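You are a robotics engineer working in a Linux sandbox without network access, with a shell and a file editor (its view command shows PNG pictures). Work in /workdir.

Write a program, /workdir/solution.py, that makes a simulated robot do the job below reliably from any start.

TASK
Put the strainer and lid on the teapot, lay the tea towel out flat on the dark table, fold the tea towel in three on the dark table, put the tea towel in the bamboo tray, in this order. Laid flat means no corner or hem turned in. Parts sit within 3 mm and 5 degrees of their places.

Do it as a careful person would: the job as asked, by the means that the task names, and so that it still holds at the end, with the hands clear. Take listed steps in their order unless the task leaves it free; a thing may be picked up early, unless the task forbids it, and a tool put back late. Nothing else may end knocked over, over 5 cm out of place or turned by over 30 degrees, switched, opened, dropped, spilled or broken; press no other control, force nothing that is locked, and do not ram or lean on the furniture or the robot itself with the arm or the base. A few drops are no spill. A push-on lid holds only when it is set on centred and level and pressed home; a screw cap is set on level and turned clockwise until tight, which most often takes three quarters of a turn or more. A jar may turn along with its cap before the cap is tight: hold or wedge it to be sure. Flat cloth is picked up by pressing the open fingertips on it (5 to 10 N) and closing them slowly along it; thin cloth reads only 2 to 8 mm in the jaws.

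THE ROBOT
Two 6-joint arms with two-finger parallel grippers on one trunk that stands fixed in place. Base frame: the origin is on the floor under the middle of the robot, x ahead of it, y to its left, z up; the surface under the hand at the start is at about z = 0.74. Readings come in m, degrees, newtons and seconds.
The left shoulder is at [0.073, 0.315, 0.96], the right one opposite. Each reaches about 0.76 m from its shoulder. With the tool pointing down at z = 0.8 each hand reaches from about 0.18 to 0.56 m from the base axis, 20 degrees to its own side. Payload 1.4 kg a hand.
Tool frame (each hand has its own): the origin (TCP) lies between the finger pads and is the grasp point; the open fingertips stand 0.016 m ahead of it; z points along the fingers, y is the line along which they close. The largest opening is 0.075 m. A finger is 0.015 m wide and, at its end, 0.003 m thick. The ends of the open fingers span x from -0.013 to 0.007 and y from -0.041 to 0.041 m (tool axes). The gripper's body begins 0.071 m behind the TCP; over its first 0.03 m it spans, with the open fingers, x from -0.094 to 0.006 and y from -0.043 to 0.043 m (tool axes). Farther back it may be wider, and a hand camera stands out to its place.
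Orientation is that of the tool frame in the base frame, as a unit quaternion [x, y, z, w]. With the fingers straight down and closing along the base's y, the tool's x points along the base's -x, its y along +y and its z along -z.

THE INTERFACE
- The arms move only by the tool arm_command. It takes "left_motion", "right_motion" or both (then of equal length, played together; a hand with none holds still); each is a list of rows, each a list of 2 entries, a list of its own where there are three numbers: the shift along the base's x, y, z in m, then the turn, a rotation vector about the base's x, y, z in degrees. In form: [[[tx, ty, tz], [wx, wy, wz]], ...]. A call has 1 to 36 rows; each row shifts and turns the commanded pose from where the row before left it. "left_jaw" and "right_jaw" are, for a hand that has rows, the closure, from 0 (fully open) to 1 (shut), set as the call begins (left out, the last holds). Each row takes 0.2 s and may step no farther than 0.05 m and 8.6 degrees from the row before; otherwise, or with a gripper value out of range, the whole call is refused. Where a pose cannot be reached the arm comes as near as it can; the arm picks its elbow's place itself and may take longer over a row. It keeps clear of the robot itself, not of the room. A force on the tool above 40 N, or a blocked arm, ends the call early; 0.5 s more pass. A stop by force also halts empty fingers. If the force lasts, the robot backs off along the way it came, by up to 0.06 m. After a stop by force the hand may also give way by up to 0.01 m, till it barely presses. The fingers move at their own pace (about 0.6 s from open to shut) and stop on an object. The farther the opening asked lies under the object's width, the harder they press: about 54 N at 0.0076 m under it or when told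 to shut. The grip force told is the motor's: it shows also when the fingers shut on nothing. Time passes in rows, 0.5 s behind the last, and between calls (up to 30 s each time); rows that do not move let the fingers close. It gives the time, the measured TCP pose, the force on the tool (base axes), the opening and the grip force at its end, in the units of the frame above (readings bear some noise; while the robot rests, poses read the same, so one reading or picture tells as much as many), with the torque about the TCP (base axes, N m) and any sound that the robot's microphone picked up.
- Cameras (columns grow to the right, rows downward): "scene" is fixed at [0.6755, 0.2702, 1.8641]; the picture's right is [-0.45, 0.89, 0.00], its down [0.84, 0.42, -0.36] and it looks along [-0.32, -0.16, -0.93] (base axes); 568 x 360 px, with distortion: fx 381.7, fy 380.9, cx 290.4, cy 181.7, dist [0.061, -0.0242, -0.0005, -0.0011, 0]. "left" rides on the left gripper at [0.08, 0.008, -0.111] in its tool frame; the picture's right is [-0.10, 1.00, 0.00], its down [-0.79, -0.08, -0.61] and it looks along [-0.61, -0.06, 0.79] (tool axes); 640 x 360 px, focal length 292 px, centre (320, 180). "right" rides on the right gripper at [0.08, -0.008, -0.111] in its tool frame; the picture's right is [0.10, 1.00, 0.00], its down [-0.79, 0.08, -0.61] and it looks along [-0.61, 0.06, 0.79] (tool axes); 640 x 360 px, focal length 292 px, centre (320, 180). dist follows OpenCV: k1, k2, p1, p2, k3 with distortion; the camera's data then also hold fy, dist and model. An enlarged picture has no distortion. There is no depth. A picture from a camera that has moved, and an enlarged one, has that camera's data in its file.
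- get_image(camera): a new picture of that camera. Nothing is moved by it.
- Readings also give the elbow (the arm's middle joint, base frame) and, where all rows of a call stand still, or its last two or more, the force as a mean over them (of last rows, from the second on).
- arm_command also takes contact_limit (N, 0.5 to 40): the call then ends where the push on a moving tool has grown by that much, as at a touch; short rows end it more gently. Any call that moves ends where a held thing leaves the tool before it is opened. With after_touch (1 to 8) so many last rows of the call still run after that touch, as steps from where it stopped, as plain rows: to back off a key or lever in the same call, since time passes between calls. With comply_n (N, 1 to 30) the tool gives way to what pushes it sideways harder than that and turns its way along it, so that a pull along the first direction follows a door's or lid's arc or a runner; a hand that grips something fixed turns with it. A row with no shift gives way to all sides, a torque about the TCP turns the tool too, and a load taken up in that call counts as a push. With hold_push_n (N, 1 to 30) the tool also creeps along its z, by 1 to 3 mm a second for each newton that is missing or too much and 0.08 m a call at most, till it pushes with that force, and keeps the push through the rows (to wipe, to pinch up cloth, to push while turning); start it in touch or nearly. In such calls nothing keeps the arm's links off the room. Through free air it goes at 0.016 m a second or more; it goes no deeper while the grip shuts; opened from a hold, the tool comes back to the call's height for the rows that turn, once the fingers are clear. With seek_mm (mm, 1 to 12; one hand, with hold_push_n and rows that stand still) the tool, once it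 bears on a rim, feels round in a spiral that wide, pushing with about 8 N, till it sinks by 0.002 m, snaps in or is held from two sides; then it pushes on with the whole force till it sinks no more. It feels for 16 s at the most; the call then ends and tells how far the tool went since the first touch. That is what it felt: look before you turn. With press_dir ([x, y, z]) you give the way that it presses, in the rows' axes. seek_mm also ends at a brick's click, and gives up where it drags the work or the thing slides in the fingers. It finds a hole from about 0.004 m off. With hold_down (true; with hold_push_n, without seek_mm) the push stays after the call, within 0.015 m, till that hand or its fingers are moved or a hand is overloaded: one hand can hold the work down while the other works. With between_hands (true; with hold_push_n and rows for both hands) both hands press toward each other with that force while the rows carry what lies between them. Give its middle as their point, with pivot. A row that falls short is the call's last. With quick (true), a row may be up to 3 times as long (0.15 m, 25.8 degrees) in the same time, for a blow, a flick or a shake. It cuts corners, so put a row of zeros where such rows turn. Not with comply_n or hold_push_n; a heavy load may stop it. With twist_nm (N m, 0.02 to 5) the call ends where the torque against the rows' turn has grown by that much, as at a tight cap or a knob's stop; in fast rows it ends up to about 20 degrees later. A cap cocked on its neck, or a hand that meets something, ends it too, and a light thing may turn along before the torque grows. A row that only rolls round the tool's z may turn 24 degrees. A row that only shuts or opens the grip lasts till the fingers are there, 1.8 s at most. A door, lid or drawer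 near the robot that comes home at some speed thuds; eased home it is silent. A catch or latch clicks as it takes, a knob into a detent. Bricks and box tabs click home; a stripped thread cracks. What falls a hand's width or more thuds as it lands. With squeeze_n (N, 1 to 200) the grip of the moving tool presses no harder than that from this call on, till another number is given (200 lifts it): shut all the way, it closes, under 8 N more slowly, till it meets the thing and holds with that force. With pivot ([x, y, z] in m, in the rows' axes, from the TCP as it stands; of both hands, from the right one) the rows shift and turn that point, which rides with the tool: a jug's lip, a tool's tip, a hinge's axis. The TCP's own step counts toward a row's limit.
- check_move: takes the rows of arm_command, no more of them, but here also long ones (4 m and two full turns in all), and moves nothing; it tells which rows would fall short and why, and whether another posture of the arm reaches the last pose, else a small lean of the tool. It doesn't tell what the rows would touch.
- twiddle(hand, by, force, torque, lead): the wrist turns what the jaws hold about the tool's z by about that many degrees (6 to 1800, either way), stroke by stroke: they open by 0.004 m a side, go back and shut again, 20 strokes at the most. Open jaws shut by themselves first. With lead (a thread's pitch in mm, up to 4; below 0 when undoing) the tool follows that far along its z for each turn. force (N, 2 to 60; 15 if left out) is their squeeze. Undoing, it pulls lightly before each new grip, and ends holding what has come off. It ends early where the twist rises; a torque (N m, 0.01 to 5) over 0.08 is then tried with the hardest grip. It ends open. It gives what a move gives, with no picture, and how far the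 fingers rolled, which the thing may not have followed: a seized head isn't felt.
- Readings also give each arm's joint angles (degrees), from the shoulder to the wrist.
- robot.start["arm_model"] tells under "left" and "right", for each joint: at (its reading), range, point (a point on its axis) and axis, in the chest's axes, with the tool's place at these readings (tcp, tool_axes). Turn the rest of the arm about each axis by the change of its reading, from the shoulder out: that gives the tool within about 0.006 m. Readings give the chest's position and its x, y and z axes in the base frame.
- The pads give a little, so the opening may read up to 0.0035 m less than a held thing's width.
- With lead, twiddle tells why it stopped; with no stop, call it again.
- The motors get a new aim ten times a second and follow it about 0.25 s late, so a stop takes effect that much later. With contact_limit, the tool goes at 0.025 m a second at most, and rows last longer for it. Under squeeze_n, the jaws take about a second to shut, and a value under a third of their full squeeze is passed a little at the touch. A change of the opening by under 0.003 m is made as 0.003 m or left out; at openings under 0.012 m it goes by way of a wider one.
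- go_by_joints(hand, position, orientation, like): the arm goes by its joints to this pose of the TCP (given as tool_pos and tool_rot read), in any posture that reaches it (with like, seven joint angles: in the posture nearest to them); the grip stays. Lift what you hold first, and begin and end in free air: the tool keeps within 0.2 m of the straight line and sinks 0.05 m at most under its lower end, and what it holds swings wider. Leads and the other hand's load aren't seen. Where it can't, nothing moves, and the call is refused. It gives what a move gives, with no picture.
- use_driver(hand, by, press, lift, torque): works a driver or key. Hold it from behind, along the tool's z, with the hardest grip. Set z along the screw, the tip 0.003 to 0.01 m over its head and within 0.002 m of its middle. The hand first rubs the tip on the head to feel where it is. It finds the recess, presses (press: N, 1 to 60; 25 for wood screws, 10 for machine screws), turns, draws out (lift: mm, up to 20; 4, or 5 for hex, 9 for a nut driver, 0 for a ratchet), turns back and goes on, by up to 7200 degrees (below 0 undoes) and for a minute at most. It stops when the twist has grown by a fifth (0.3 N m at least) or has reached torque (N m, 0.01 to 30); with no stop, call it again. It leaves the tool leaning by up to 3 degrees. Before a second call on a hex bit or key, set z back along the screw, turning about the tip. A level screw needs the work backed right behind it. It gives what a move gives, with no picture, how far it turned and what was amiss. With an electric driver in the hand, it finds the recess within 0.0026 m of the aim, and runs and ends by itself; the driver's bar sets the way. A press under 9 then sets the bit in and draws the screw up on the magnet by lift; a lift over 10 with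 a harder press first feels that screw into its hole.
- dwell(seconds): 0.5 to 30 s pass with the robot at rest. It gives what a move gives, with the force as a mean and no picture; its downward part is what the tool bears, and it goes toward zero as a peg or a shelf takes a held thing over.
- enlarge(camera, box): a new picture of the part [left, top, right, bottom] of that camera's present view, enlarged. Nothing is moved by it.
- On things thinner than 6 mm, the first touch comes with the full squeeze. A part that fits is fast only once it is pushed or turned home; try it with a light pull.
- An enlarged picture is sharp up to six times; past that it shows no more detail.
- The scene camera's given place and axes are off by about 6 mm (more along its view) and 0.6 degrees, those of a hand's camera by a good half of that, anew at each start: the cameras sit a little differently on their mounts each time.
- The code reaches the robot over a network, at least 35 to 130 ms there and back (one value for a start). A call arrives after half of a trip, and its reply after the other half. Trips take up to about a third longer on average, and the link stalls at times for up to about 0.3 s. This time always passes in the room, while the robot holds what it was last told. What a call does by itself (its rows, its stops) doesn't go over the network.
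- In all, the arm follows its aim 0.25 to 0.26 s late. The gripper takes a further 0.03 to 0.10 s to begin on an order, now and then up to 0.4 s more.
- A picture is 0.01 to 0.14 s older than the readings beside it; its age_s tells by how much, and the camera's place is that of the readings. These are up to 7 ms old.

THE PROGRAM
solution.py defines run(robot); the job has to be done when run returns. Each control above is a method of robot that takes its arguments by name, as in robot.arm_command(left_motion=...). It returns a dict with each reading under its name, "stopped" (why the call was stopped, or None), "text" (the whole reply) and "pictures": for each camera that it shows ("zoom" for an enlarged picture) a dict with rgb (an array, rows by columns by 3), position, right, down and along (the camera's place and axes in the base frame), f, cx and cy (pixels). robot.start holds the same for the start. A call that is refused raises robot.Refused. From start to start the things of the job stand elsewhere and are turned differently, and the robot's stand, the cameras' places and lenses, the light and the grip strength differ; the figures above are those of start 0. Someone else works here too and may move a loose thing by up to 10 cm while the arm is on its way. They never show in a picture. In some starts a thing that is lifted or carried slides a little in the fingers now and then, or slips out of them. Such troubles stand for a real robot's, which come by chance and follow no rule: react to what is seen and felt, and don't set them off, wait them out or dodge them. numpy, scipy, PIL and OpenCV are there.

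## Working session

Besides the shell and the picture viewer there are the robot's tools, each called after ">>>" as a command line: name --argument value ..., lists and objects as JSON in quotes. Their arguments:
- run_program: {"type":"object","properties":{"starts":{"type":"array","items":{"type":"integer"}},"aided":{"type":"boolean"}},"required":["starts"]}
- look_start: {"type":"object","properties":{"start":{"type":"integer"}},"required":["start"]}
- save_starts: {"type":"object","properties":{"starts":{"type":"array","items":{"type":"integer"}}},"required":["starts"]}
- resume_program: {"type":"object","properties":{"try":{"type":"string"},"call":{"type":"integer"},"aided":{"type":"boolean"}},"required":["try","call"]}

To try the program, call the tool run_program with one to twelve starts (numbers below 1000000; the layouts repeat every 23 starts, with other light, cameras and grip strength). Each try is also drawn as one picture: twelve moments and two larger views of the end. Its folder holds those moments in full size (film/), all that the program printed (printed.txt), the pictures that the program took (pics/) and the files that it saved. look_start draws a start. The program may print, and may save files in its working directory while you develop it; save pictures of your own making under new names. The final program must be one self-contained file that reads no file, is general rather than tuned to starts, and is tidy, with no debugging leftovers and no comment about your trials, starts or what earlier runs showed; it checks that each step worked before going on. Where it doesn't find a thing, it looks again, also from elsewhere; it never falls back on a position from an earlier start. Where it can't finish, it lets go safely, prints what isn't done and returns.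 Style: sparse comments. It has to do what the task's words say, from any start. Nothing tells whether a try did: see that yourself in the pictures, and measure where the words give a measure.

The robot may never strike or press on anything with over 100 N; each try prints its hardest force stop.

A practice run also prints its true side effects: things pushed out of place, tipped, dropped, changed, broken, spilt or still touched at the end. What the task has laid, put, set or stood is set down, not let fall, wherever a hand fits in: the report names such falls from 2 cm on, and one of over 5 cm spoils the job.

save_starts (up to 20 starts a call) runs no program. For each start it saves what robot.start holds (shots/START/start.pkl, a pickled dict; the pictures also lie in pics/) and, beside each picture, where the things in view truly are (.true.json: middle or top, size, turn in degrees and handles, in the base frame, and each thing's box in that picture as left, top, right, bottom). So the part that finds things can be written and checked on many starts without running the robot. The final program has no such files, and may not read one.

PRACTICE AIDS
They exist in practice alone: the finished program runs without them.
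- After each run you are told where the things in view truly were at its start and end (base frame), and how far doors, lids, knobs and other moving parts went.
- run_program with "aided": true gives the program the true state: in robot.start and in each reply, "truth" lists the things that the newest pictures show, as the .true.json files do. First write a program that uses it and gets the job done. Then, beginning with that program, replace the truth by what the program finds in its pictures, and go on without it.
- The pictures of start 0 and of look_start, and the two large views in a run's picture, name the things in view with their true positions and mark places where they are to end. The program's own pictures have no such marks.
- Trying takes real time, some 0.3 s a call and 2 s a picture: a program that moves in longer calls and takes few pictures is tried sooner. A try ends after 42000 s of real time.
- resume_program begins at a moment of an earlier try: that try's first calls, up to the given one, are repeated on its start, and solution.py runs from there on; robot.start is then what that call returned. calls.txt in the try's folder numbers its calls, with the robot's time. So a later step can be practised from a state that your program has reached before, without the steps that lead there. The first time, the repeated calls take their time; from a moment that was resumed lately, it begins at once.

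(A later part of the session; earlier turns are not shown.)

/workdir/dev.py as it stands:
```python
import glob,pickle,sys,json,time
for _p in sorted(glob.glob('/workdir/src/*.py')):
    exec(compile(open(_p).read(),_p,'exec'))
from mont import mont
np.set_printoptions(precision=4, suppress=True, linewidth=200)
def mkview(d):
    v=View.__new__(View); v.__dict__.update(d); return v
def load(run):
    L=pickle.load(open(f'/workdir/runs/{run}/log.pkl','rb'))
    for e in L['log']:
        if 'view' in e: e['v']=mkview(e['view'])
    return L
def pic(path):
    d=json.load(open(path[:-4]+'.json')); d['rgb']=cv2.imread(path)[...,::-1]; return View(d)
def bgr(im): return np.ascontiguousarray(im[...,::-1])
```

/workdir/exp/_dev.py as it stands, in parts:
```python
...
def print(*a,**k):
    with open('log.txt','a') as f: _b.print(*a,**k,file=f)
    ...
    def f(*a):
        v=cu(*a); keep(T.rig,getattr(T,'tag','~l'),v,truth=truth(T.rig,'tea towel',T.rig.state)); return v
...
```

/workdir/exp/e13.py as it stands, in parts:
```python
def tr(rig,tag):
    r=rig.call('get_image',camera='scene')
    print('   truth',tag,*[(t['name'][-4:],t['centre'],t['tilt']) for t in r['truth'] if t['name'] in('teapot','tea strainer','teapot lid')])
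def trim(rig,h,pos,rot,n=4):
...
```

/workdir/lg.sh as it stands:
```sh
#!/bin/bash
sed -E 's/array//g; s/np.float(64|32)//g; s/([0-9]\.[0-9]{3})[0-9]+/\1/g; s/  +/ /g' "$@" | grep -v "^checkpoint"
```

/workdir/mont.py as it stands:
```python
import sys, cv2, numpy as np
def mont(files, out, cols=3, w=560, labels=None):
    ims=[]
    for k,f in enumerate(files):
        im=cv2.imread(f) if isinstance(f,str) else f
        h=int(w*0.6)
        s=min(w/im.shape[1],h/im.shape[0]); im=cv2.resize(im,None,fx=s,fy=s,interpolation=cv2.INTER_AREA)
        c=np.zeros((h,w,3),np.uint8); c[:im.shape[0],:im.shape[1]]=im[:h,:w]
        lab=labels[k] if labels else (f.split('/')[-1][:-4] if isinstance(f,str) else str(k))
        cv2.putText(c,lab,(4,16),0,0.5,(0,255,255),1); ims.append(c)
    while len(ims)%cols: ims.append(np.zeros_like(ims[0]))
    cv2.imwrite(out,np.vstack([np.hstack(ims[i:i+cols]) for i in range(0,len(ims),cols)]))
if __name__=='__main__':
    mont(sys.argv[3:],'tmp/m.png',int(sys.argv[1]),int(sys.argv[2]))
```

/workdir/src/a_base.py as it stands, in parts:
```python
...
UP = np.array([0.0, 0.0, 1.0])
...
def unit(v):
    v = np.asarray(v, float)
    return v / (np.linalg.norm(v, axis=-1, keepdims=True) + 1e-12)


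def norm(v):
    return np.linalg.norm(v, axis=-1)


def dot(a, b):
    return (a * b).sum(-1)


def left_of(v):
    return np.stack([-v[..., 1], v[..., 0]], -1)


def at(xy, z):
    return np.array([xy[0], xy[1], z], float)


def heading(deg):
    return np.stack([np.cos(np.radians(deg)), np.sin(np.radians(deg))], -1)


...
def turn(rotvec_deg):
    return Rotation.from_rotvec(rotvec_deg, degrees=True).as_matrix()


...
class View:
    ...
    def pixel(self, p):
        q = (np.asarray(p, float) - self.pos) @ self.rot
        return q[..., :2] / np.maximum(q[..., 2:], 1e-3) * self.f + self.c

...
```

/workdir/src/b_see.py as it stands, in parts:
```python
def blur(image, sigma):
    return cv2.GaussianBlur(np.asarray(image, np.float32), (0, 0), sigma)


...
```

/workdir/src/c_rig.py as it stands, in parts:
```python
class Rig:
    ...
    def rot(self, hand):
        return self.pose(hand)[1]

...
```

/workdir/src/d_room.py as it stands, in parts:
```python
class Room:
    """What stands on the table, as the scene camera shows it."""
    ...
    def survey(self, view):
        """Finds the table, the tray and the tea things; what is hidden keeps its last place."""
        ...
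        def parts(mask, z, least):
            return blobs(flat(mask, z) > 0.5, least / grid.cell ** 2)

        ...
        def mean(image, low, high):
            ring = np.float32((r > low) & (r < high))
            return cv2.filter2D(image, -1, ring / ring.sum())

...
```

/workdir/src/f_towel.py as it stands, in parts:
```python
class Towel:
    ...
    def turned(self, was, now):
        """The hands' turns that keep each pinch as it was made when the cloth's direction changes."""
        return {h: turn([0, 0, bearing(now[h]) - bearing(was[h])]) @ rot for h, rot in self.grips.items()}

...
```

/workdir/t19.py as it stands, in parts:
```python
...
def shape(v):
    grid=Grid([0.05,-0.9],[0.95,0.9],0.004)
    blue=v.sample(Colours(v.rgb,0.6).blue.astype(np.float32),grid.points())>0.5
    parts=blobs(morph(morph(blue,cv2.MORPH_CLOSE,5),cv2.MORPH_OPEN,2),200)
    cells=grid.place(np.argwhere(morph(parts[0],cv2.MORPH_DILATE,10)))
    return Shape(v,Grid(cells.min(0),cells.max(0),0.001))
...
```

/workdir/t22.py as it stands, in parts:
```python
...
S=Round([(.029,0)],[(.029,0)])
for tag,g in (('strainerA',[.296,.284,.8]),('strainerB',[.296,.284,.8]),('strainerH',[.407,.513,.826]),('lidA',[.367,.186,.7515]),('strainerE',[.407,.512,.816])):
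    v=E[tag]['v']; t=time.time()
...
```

View /workdir/tmp/m.png

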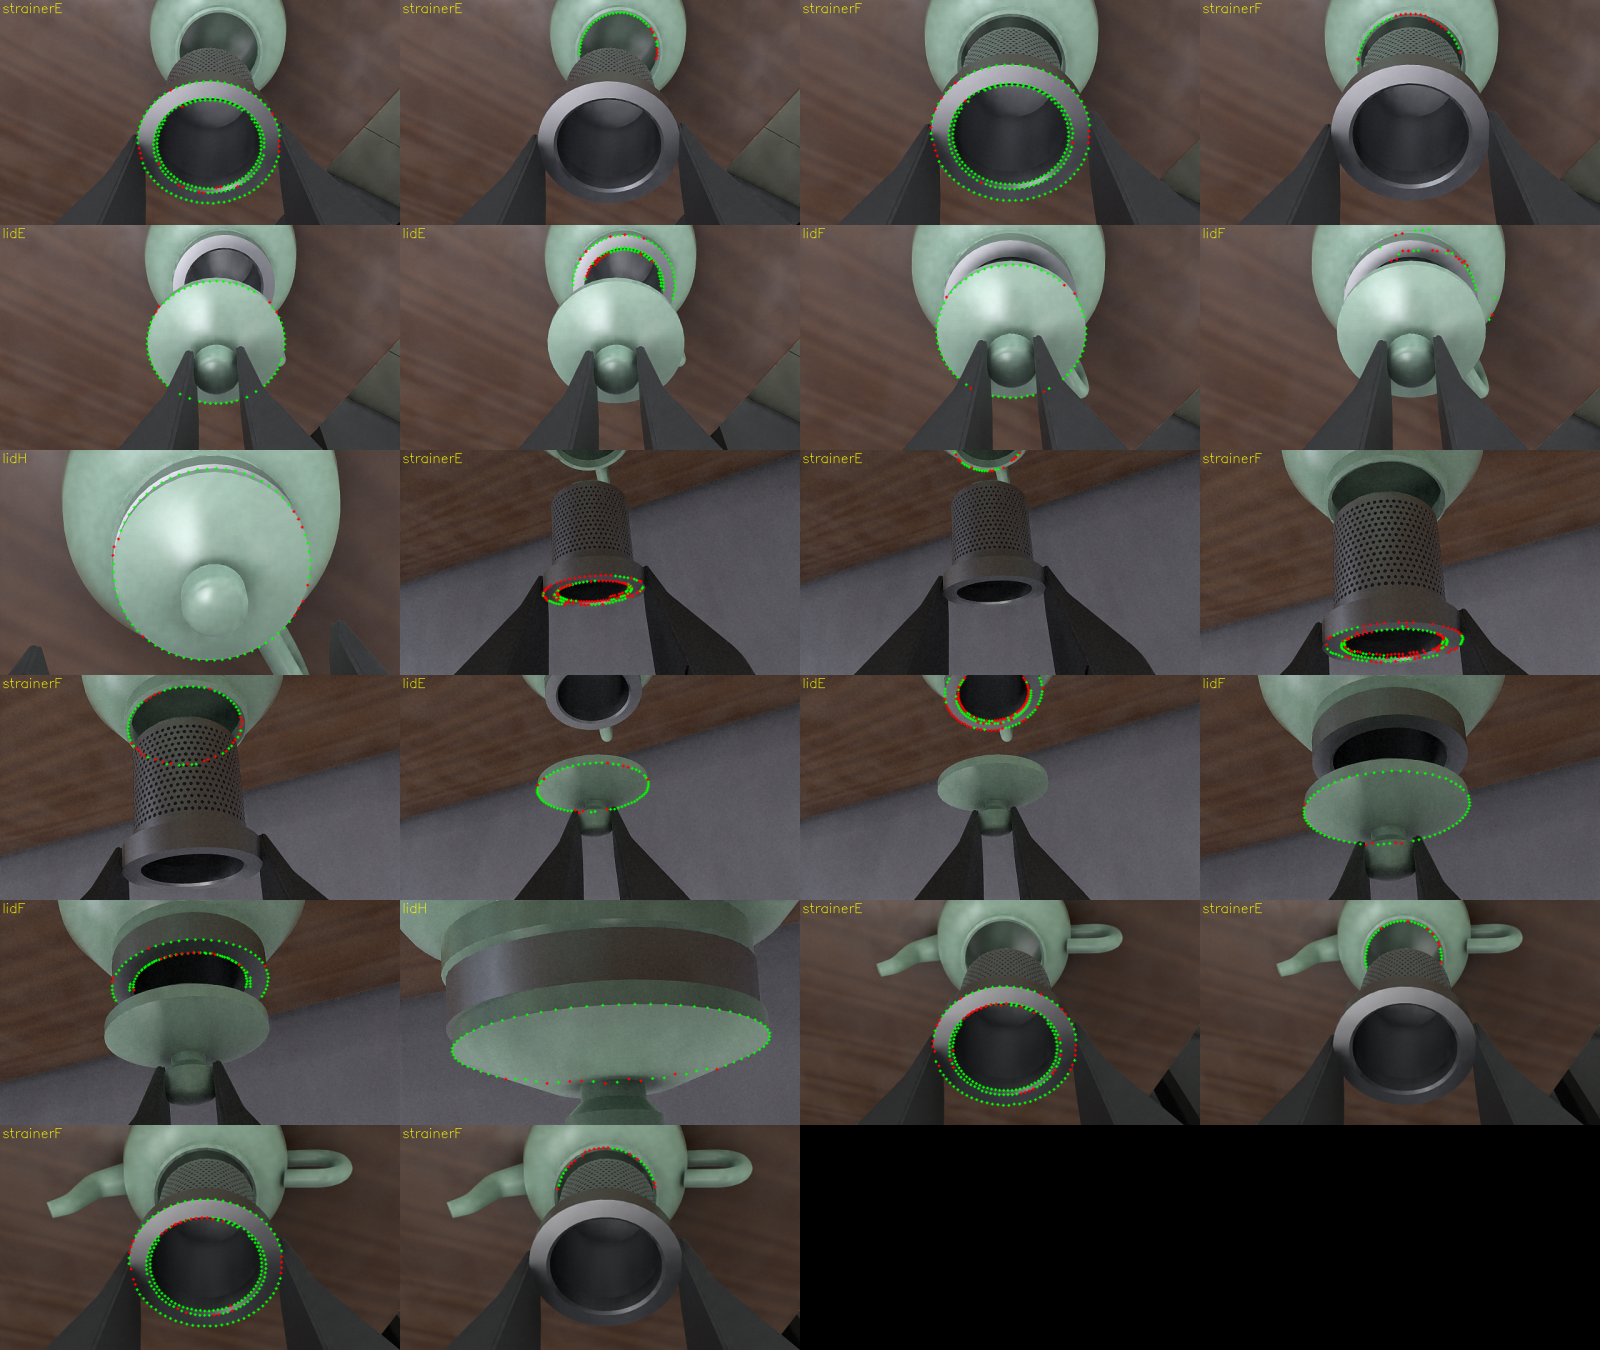

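```bash
cd /workdir && python3 - <<'EOF' | ./lg.sh
from dev import *
L=load('017_start0')['log']
for e in L[:14]:
    p,R=e['pose']; v=e['v']
    print(e['tag'],e['state']['t'],((v.pos-p)@R*1000).round(1),(R.T@v.rot[:,2]).round(4),v.f.round(1),v.c.round(1),np.round(e['state']['left_tool_pos'],4))
ims=[]
for run,tag,box in (('017_start0','strainerF',(200,0,440,135)),('017_start19','strainerE',(200,10,440,145)),('017_start1','strainerF',(160,0,460,169)),('017_start1','strainerF',(160,191,460,360))):
    v={e['tag']:e for e in load(run)['log']}[tag]['v']
    ims.append(cv2.resize(np.clip(bgr(v.rgb[box[1]:box[3],box[0]:box[2]])*1.4,0,255).astype(np.uint8),(720,405),interpolation=cv2.INTER_CUBIC))
cv2.imwrite('tmp/m.png',np.vstack([np.hstack(ims[:2]),np.hstack(ims[2:])]))
EOF
```

```text
strainerAw 25.2 [ 76.9 9.3 -111.2] [-0.606 -0.061 0.792] [292. 292.] [319.5 179.5] [0.282 0.288 0.862]
strainerA 25.2 [ 76.9 9.3 -111.2] [-0.606 -0.061 0.792] [865.2 865.2] [301.7 418. ] [0.282 0.288 0.862]
strainerBw 29.2 [ 76.4 8.5 -111.7] [-0.608 -0.060 0.791] [292. 292.] [319.5 179.5] [0.281 0.293 0.809]
strainerB 29.2 [ 76.3 8.5 -111.6] [-0.608 -0.060 0.790] [738.7 738.7] [323.3 275.6] [0.281 0.293 0.809]
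strainerCw 31.5 [ 76.5 8.7 -111.5] [-0.608 -0.060 0.791] [292. 292.] [319.5 179.5] [0.281 0.294 0.809]
strainerC 31.5 [ 76.5 8.7 -111.5] [-0.608 -0.060 0.791] [738.7 738.7] [325.8 274.4] [0.281 0.294 0.809]
strainerDw 33.2 [ 76.1 8.7 -111.7] [-0.608 -0.060 0.791] [292. 292.] [319.5 179.5] [0.281 0.295 0.908]
strainerD 33.2 [ 76. 8.8 -111.7] [-0.608 -0.060 0.791] [715.1 715.1] [323.2 254.2] [0.281 0.295 0.908]
strainerEw 35.7 [ 76.6 8.5 -111.6] [-0.605 -0.061 0.793] [292. 292.] [319.5 179.5] [0.400 0.515 0.938]
strainerE 35.7 [ 76.6 8.5 -111.6] [-0.605 -0.061 0.793] [547.5 547.5] [335.4 288.3] [0.400 0.515 0.938]
strainerFw 40.2 [ 76.8 8.5 -111.6] [-0.608 -0.060 0.791] [292. 292.] [319.5 179.5] [0.395 0.517 0.895]
strainerF 40.2 [ 77. 8.2 -112.6] [-0.608 -0.061 0.791 ] [610.7 610.7] [338.3 279.9] [0.395 0.517 0.895]
strainerGw 61.8 [ 76.5 9. -111.6] [-0.608 -0.059 0.791] [292. 292.] [319.5 179.5] [0.393 0.522 0.833]
strainerG 61.8 [ 76.6 9.2 -111.5] [-0.608 -0.059 0.791] [756.3 756.3] [354.5 263.7] [0.393 0.522 0.833]
```

View /workdir/tmp/m.png

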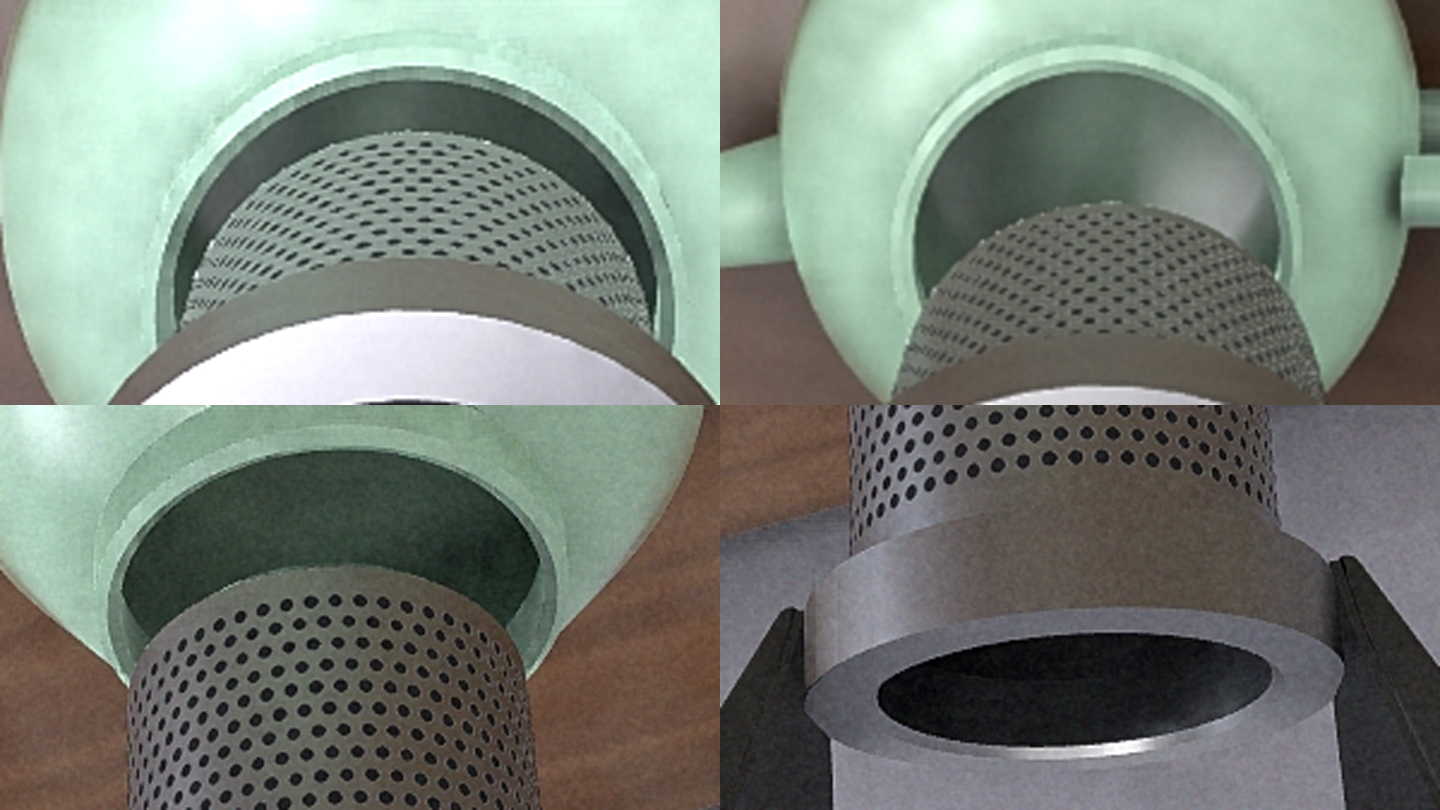

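```bash
cd /workdir && cat > src/e_round.py <<'EOF'


class Round:
    """A round thing, known by its circular edges: radius and height in mm, and the way their face is turned."""

    def __init__(self, *edges):
        self.edges = np.array(edges) * [0.001, 0.001, 1]

    def rings(self, middle, axis, count=90):
        """Points on the edges, the outward direction and the face's normal at each."""
        a = unit(np.cross(axis, [0.6, 0.8, 0.01]))
        out = np.tile(heading(np.arange(count) * 360 / count) @ [a, np.cross(axis, a)], (len(self.edges), 1))
        radius, height, face = np.repeat(self.edges, count, 0).T[..., None]
        return middle + out * radius + axis * height, out, out * np.sin(np.radians(face)) + axis * np.cos(np.radians(face))

    def cover(self, view, middle, axis):
        """The pixels that the thing hides."""
        points, out, _ = self.rings(middle, axis)
        hull = cv2.convexHull(view.pixel(points + 0.001 * out).round().astype(np.int32))
        return cv2.fillConvexPoly(np.zeros(view.rgb.shape[:2], np.uint8), hull, 1) > 0

    @staticmethod
    def slopes(view, sigma):
        r, g, b = np.log(blur(view.rgb, sigma) + 8).transpose(2, 0, 1)
        return np.array([np.dot([1j, 1], np.stack(np.gradient(c), -2)) for c in (g, 2 * (r - b), 3 * g - 1.5 * (r + b))]) * sigma

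    def trace(self, view, middle, axis, count=90):
        """The edges in a picture: points, pixels, normals, and which of them face the camera."""
        points, out, face = self.rings(middle, axis, count)
        px = view.pixel(points)
        normal = unit(left_of(view.pixel(points + 0.001 * np.cross(axis, out)) - px))
        return points, px, normal, dot(face, unit(view.pos - points)) > 0.12

    def search(self, view, middle, axis, reach, shown):
        """A few places near a guess where many edges of the picture run along the circles."""
        slopes = self.slopes(view, max(1, 0.0005 * view.f[0] / norm(middle - view.pos)))
        edges = np.pad((slopes ** 2).sum(0) / ((abs(slopes) ** 2).sum(0) + 0.04 ** 2) * shown, 1)
        points, _, normal, facing = self.trace(view, middle, axis, 36)
        span = np.arange(-reach, reach + 1e-4, 0.001)
        shifts = np.array(list(itertools.product(span, span, np.arange(-0.005, 0.0051, 0.001))))
        px = np.clip(view.pixel(points[facing] + shifts[:, None]) + 1.5, 0, np.array(edges.shape[::-1]) - 1).astype(int)
        score = (edges[px[..., 1], px[..., 0]] @ (normal[facing] @ [1, -1j]) ** 2).real
        for _ in range(4):
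            best = shifts[score.argmax()]
            score[norm(shifts - best) < 0.0025] = -1
            yield middle + best

    def refine(self, view, slopes, shown, start, axis, height, play):
        """Fits the circles to the nearest edges; returns the share of them that was met, and the pose."""
        scale = view.f[0] / norm(start - view.pos)
        steps = np.linspace(-2, 2, 41)

        def pose(v):
            return start + v[:3] / 1000, turn([v[3], v[4], 0]) @ axis

        def read(image, px):
            return ndimage.map_coordinates(image, [px[..., 1], px[..., 0]], order=1)

        def gaps(v):
            return dot(view.pixel(self.rings(*pose(v))[0]) - found, normal)[used] / max(scale * 0.00015, 0.3)

        def residual(v):
            gap = gaps(v)
            return np.r_[gap / (1 + gap ** 2) ** 0.35, (pose(v)[0][2] - height) / 0.003, v[3:] / play]

        v = np.zeros(5)
        for width in (0.0008, 0.0006, 0.0004, 0.0003):
            _, px, normal, facing = self.trace(view, *pose(v))
            facing &= read(shown, px) > 0.99
            line = px[:, None] + normal[:, None] * steps[:, None] * max(width * scale, 1)
            rise = norm(np.stack([(read(s, line) * (normal @ [1, -1j])[:, None]).real for s in slopes], -1))
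            peak = np.pad((rise[:, 1:-1] > rise[:, :-2]) & (rise[:, 1:-1] >= rise[:, 2:]), ((0, 0), (1, 1)))
            worth = peak * np.sqrt(rise) * (rise > 0.012) * np.exp(-steps ** 2 / 2)
            found, used = line[np.arange(len(px)), worth.argmax(1)], facing & worth.any(1)
            v = optimize.least_squares(residual, v, max_nfev=15).x
        return np.exp(-gaps(v) ** 2 / 2).sum() / max(facing.sum(), 60), pose(v), (found[used], gaps(v), facing.sum())

    def find(self, view, middle, axis=UP, reach=0.008, play=0.4, hidden=False):
        """The middle and the axis, which may be about play degrees off the given one; None if the thing isn't there."""
        shown = np.pad(np.ones(np.array(view.rgb.shape[:2]) - 6), 3) * np.logical_not(hidden)
        slopes = self.slopes(view, 1.1)
        share, pose, debug = max((self.refine(view, slopes, shown, start, axis, middle[2], play)
                           for start in [middle, *self.search(view, middle, axis, reach, shown)]), key=lambda fit: fit[0])
        self.debug = share, debug[2], debug[0], debug[1]
        return pose if share > 0.45 else None


MOUTH = Round((26.5, 0, 0), (25, -1.5, -45))
FLANGE = Round((29, 0, 0), (22.6, 0, 0), (21.4, -1.2, -45), (29, -10, 90))
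STRAINER = Round((29, 0, 0), (22.6, 0, 0), (21.4, -1.2, -45), (29, -10, 90), (23, -60, 100))
LID = Round((29, 0, 0), (29, -4, 90))
EOF
cat > t23.py <<'EOF'
from dev import *
S,D,M=STRAINER,LID,MOUTH
ims=[]
def show(v,R,tag):
    im=bgr(v.rgb).copy()
    for p,g in zip(R.debug[2],R.debug[3]): cv2.circle(im,tuple((p*8).round().astype(int)),10,(0,255,0) if abs(g)<1.2 else (0,0,255),-1,cv2.LINE_AA,3)
    cv2.putText(im,tag,(3,20),0,.7,(0,255,255),1); ims.append(cv2.resize(im,(400,225),interpolation=cv2.INTER_AREA))
for run,pot in (('017_start0',[.407,.512]),('017_start1',[.635,.132]),('017_start19',[.411,.45])):
    E={e['tag']:e for e in load(run)['log']}; print(run)
    def f(R,tag,g,**k):
        v=E[tag]['v']; t=time.time(); r=R.find(v,np.array(g),**k); print('  ',tag,r and ((r[0]*1000).round(1),np.degrees(r[1][:2]).round(1)),round(R.debug[0],2),int(R.debug[1]),round(time.time()-t,1)); return r
    def held(R,tag,dz):
        p,rot=E[tag]['pose']; return f(R,tag,p+.009*rot[:,2]+dz*UP,play=3)
    for tag in ('strainerE','strainerF'):
        r=held(S,tag,.004)
        if tag[-1] in sys.argv[1]: show(E[tag]['v'],S,tag)
        f(M,tag,at(pot,.816),hidden=r and S.cover(E[tag]['v'],*r))
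        if tag[-1] in sys.argv[1]: show(E[tag]['v'],M,tag)
    held(FLANGE,'strainerG',.004); f(FLANGE,'strainerH',at(pot,.826),play=3)
    if '19' in run: continue
    for tag in ('lidE','lidF'):
        r=held(D,tag,-.0155)
        if tag[-1] in sys.argv[1]: show(E[tag]['v'],D,tag)
        f(FLANGE,tag,at(pot,.826),hidden=r and D.cover(E[tag]['v'],*r))
        if tag[-1] in sys.argv[1]: show(E[tag]['v'],FLANGE,tag)
    f(D,'lidH',at(pot,.83),play=3); show(E['lidH']['v'],D,'lidH')
ims+=[0*ims[0]]*(-len(ims)%4)
cv2.imwrite('tmp/m.png',np.vstack([np.hstack(ims[i:i+4]) for i in range(0,len(ims),4)]))
EOF
python3 t23.py F | ./lg.sh
python3 - <<'EOF' | ./lg.sh
from dev import *
for r in (0,1,2,3,5,6):
    L=load(f'006_start{r}'); room=Room(); room.survey(L['log'][0]['v']); E={e['tag']:e['v'] for e in L['log']}
    out=[]
    for R,tag,g in ((MOUTH,'teapot',at(room.pot,.816)),(STRAINER,'tea strainer',room.parts['strainer']),(LID,'teapot lid',at(room.parts['lid'],.7515)),(FLANGE,'teapot',at(room.pot,.826)),(LID,'teapot',at(room.pot,.83)),(LID,'tea strainer',at(room.parts['strainer'],.7515)),(STRAINER,'teapot lid',at(room.parts['lid'],.8))):
        p=R.find(E[tag],g); out+=[p and ((p[0]-g)*1000).round(1),round(R.debug[0],2)]
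    print(r,*out)
EOF
```

```text
017_start0
 strainerE (([410.2, 509.7, 924.1]), ([-0.1, -0.3])) 0.78 296 0.7
 strainerE (([403. , 512. , 821.3]), ([-0.2, 0.1])) 0.74 104 0.5
 strainerF (([406. , 511.8, 882.2]), ([ 0.2, -0.5])) 0.82 296 0.6
 strainerF (([404.1, 511.1, 820.8]), ([-0.1, -0.1])) 0.87 81 0.4
 strainerG (([404.1, 518. , 822.1]), ([-0.1, 0.2])) 0.88 296 0.5
 strainerH (([403.4, 515.8, 823.1]), ([-0.2, -0.3])) 0.9 290 0.5
 lidE (([406.5, 509.1, 890.6]), ([-0.3, 0.2])) 0.72 116 0.5
 lidE (([404. , 512.7, 822.6]), ([-0.4, 0.1])) 0.69 153 0.6
 lidF (([406.9, 512.8, 845.9]), ([-0.3, 0.4])) 0.76 116 0.5
 lidF (([405.4, 511.5, 823.6]), ([-0.4, -0.3])) 0.87 66 0.5
 lidH (([406.7, 512.6, 827.1]), ([-0.3, -0. ])) 0.87 110 0.5
017_start1
 strainerE None 0.36 300 0.7
 strainerE (([634. , 136.5, 820.2]), ([0. , 0.1])) 0.47 67 0.5
 strainerF (([636.1, 133.8, 884.2]), ([-0.6, 0.2])) 0.67 302 0.7
 strainerF (([633.6, 136.2, 818.9]), ([-0.1, -0.3])) 0.59 85 0.5
 strainerG (([637.3, 137.2, 828.1]), ([-0. , -0.9])) 0.65 267 0.7
 strainerH (([638. , 135.8, 824.2]), ([-0.4, 0.1])) 0.94 257 0.5
 lidE (([632.5, 133.1, 887.6]), ([-0.2, 0.1])) 0.68 124 0.5
 lidE (([638.7, 134.8, 823.8]), ([-0.3, -0.3])) 0.51 193 0.6
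 lidF (([633.7, 135.1, 845.1]), ([-0.2, 0.2])) 0.78 125 0.4
 lidF (([637.9, 136. , 823.7]), ([-0.3, 0.2])) 0.8 152 0.5
 lidH (([641.5, 136. , 830.3]), ([-0.6, 0.2])) 0.84 127 0.5
017_start19
 strainerE (([407.3, 449.2, 927.5]), ([ 0. , -0.4])) 0.71 305 0.7
 strainerE (([407.5, 447.8, 824.9]), ([0. , 0.1])) 0.75 96 0.5
 strainerF (([408. , 448.4, 886.2]), ([ 0.6, -0.8])) 0.74 306 0.7
 strainerF (([407. , 448. , 823.9]), ([-0.1, -0. ])) 0.86 76 0.4
 strainerG (([410.4, 445.9, 825.9]), ([ 0. , -1.7])) 0.84 297 0.6
 strainerH (([409.4, 446.1, 827. ]), ([-0.4, -0.1])) 0.88 295 0.5
0 None 0.33 None 0.41 [-0.2 0.3 1.6] 0.58 None 0.25 None 0.3 None 0.26 None 0.11
1 None 0.32 None 0.42 [ 1.7 -1.8 6.7] 0.55 None 0.34 None 0.28 None 0.3 None 0.2
2 None 0.35 None 0.36 [ 3.3 -0.4 16.7] 0.5 None 0.21 [ 2.3 -0.1 -3.8] 0.49 None 0.25 None 0.22
3 [ 2.1 -2.9 23.6] 0.47 [-2.8 2. -6.6] 0.46 [-0.4 -0.2 1. ] 0.62 None 0.27 [ -0.8 2.3 -20.7] 0.47 None 0.25 None 0.1
5 None 0.34 None 0.42 [-0.2 0.3 0.3] 0.79 None 0.32 None 0.34 None 0.32 None 0.17
6 None 0.39 [0. 0.4 0.1] 0.52 [0.8 0.4 5.3] 0.61 None 0.31 None 0.42 None 0.31 None 0.22
```

View /workdir/tmp/m.png

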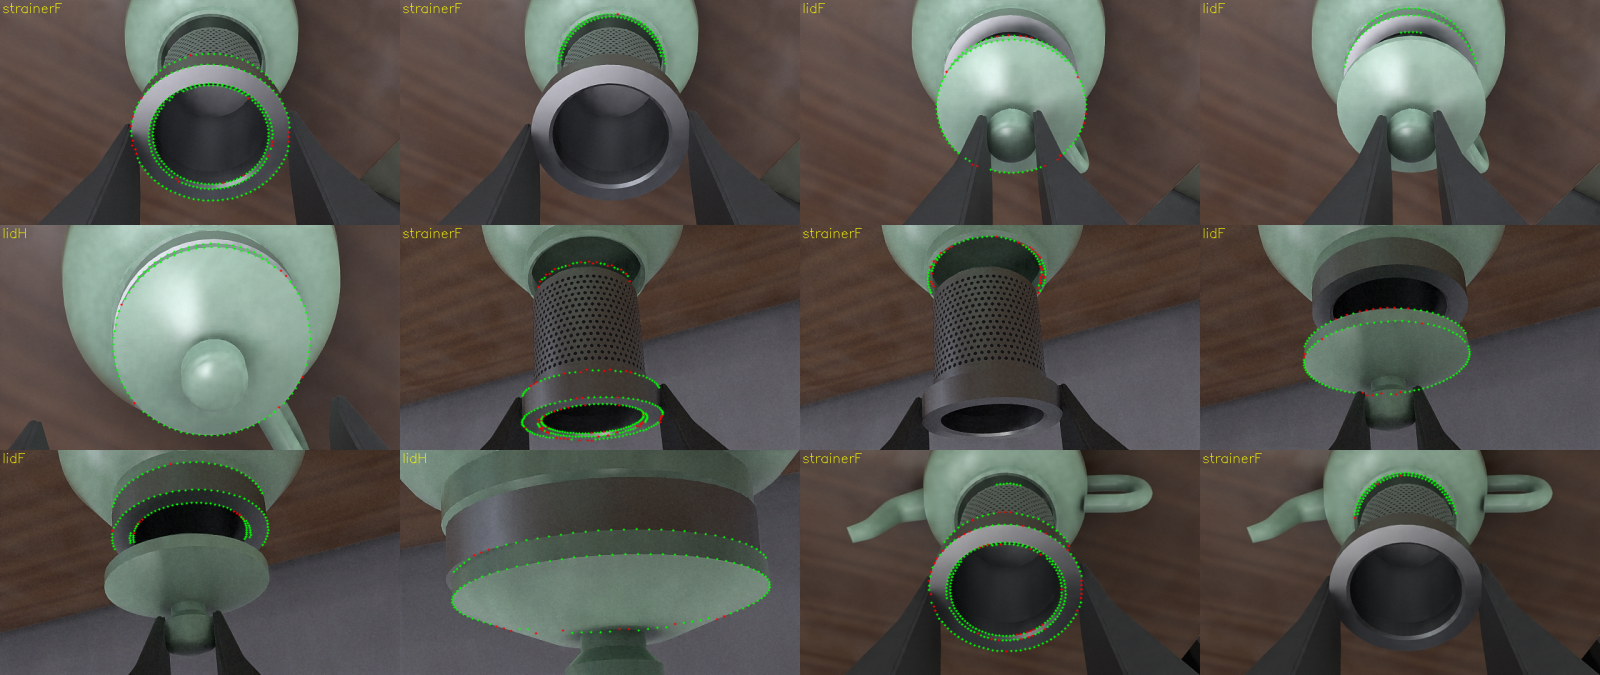

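```bash
cd /workdir && python3 - <<'EOF' | ./lg.sh
from dev import *
R0={r:{e['tag']:e['v'] for e in load('017_start%d'%r)['log']} for r in (0,1,19)}
cases=[(0,'strainerE',[.4045,.5125,.8131],[.4102,.5097,.9241]),(0,'strainerF',[.4055,.512,.8131],[.406,.5118,.8822]),(1,'strainerF',[.637,.135,.8142],[.6361,.1338,.8842]),(19,'strainerE',[.409,.448,.817],[.4073,.4492,.9275]),(19,'strainerF',[.409,.448,.817],[.408,.4484,.8862])]
for ro,ri,h in ((27.5,26,-1.5),(27.6,26,-1.6),(27.5,26,-2),(28,26,-2),(27.5,26,-1.2),(27.3,25.8,-1.5),(27.8,26.3,-1.5)):
    M=Round((ro,0,0),(ri,h,-45)); out=[]
    for r,tag,g,s in cases:
        v=R0[r][tag]; p=M.find(v,np.array(g),reach=.004,hidden=STRAINER.cover(v,np.array(s),UP)); out+=[p and ((p[0]-g)*1000).round(1),round(M.debug[0],2)]
    print(ro,ri,h,*out)
# bottom edge: edge strength map over (r,h) given flange pose
for r,tag,g,s in cases:
    v=R0[r][tag]; p=FLANGE.find(v,np.array(s),play=3); sl=FLANGE.slopes(v,1.)
    res=[]
    for rr in np.arange(20,25,.25):
        for hh in np.arange(-61,-55,.25):
            B=Round((rr,hh,100)); _,px,n,f=B.trace(v,*p)
            res.append((np.mean(norm(np.stack([(ndimage.map_coordinates(x,[px[f,1],px[f,0]],order=1)*(n[f]@[1,-1j])).real for x in sl],-1))),rr,hh))
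    print(r,tag,(p[0]*1000).round(1),np.degrees(p[1][:2]).round(1),[(round(float(a),2),b,c) for a,b,c in sorted(res)[::-1][:5]])
EOF
```

```text
27.5 26 -1.5 [ 0.8 1. -0.3] 0.71 [1.1 0.4 1. ] 0.83 [ 1.3 -0.8 0.7] 0.57 [ 1.4 0.4 -0.1] 0.72 [0.8 0.8 0.6] 0.83
27.6 26 -1.6 [ 0.9 1.1 -0.8] 0.75 [1.2 0.5 0.4] 0.89 [ 1.7 -0.9 0.4] 0.59 [ 1.6 0.5 -0.6] 0.75 [1. 0.8 0. ] 0.85
27.5 26 -2 [ 0.8 1. -0.2] 0.63 [1. 0.4 1.3] 0.72 [-2.4 -0.1 4.8] 0.46 [1.3 0.4 0.4] 0.68 [0.7 0.7 1.1] 0.74
28 26 -2 [ 1.6 1.5 -4. ] 0.64 [ 2.1 1. -2.8] 0.62 [ 3. -1.5 -1. ] 0.67 [ 2.5 0.6 -3.4] 0.54 [ 2.3 1.1 -3.8] 0.69
27.5 26 -1.2 [ 0.7 1. -0.3] 0.74 [1.1 0.4 0.8] 0.87 [ 1.1 -0.7 0.7] 0.62 [ 1.4 0.4 -0.2] 0.72 [ 0.9 0.8 -0. ] 0.86
27.3 25.8 -1.5 [0.3 0.7 1.4] 0.71 [0.6 0.1 2.3] 0.84 [ 0.3 -0.4 1.6] 0.58 [0.8 0.3 1.5] 0.72 [0.2 0.6 1.9] 0.84
27.8 26.3 -1.5 [ 1.4 1.4 -2.8] 0.69 [ 1.8 0.8 -1. ] 0.81 [ 2.7 -1.3 -0.4] 0.56 [ 2.3 0.6 -2.5] 0.71 [ 1.7 1. -1.4] 0.83
0 strainerE [410.2 509.7 924.1] [-0.1 -0.3] [(0.05, (22.5), (-55.75)), (nan, (22.5), (-56.0)), (nan, (22.5), (-56.25)), (nan, (22.5), (-56.5)), (nan, (22.5), (-56.75))]
0 strainerF [406. 511.8 882.2] [ 0.2 -0.5] [(nan, (24.75), (-55.25)), (nan, (24.75), (-55.5)), (nan, (24.75), (-55.75)), (nan, (24.75), (-56.0)), (nan, (24.75), (-56.25))]
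1 strainerF [636.3 133.7 884.2] [-0.6 0.3] [(0.23, (23.5), (-57.75)), (0.23, (23.25), (-58.0)), (0.23, (23.75), (-57.5)), (0.22, (24.0), (-57.25)), (0.22, (23.0), (-58.25))]
19 strainerE [407.3 449.2 927.5] [-0. -0.4] [(0.09, (24.5), (-55.25)), (0.09, (24.25), (-56.0)), (0.09, (24.5), (-55.5)), (0.09, (24.25), (-56.25)), (0.09, (24.0), (-57.0))]
19 strainerF [408. 448.4 886.1] [ 0.3 -0.9] [(0.18, (24.25), (-57.0)), (0.18, (24.0), (-57.75)), (0.18, (24.5), (-56.25)), (0.18, (23.75), (-58.5)), (0.18, (24.75), (-55.25))]
numpy/_core/fromnumeric.py:3860: RuntimeWarning: Mean of empty slice.
  return _methods._mean(a, axis=axis, dtype=dtype,
numpy/_core/_methods.py:144: RuntimeWarning: invalid value encountered in scalar divide
  ret = ret.dtype.type(ret / rcount)
```

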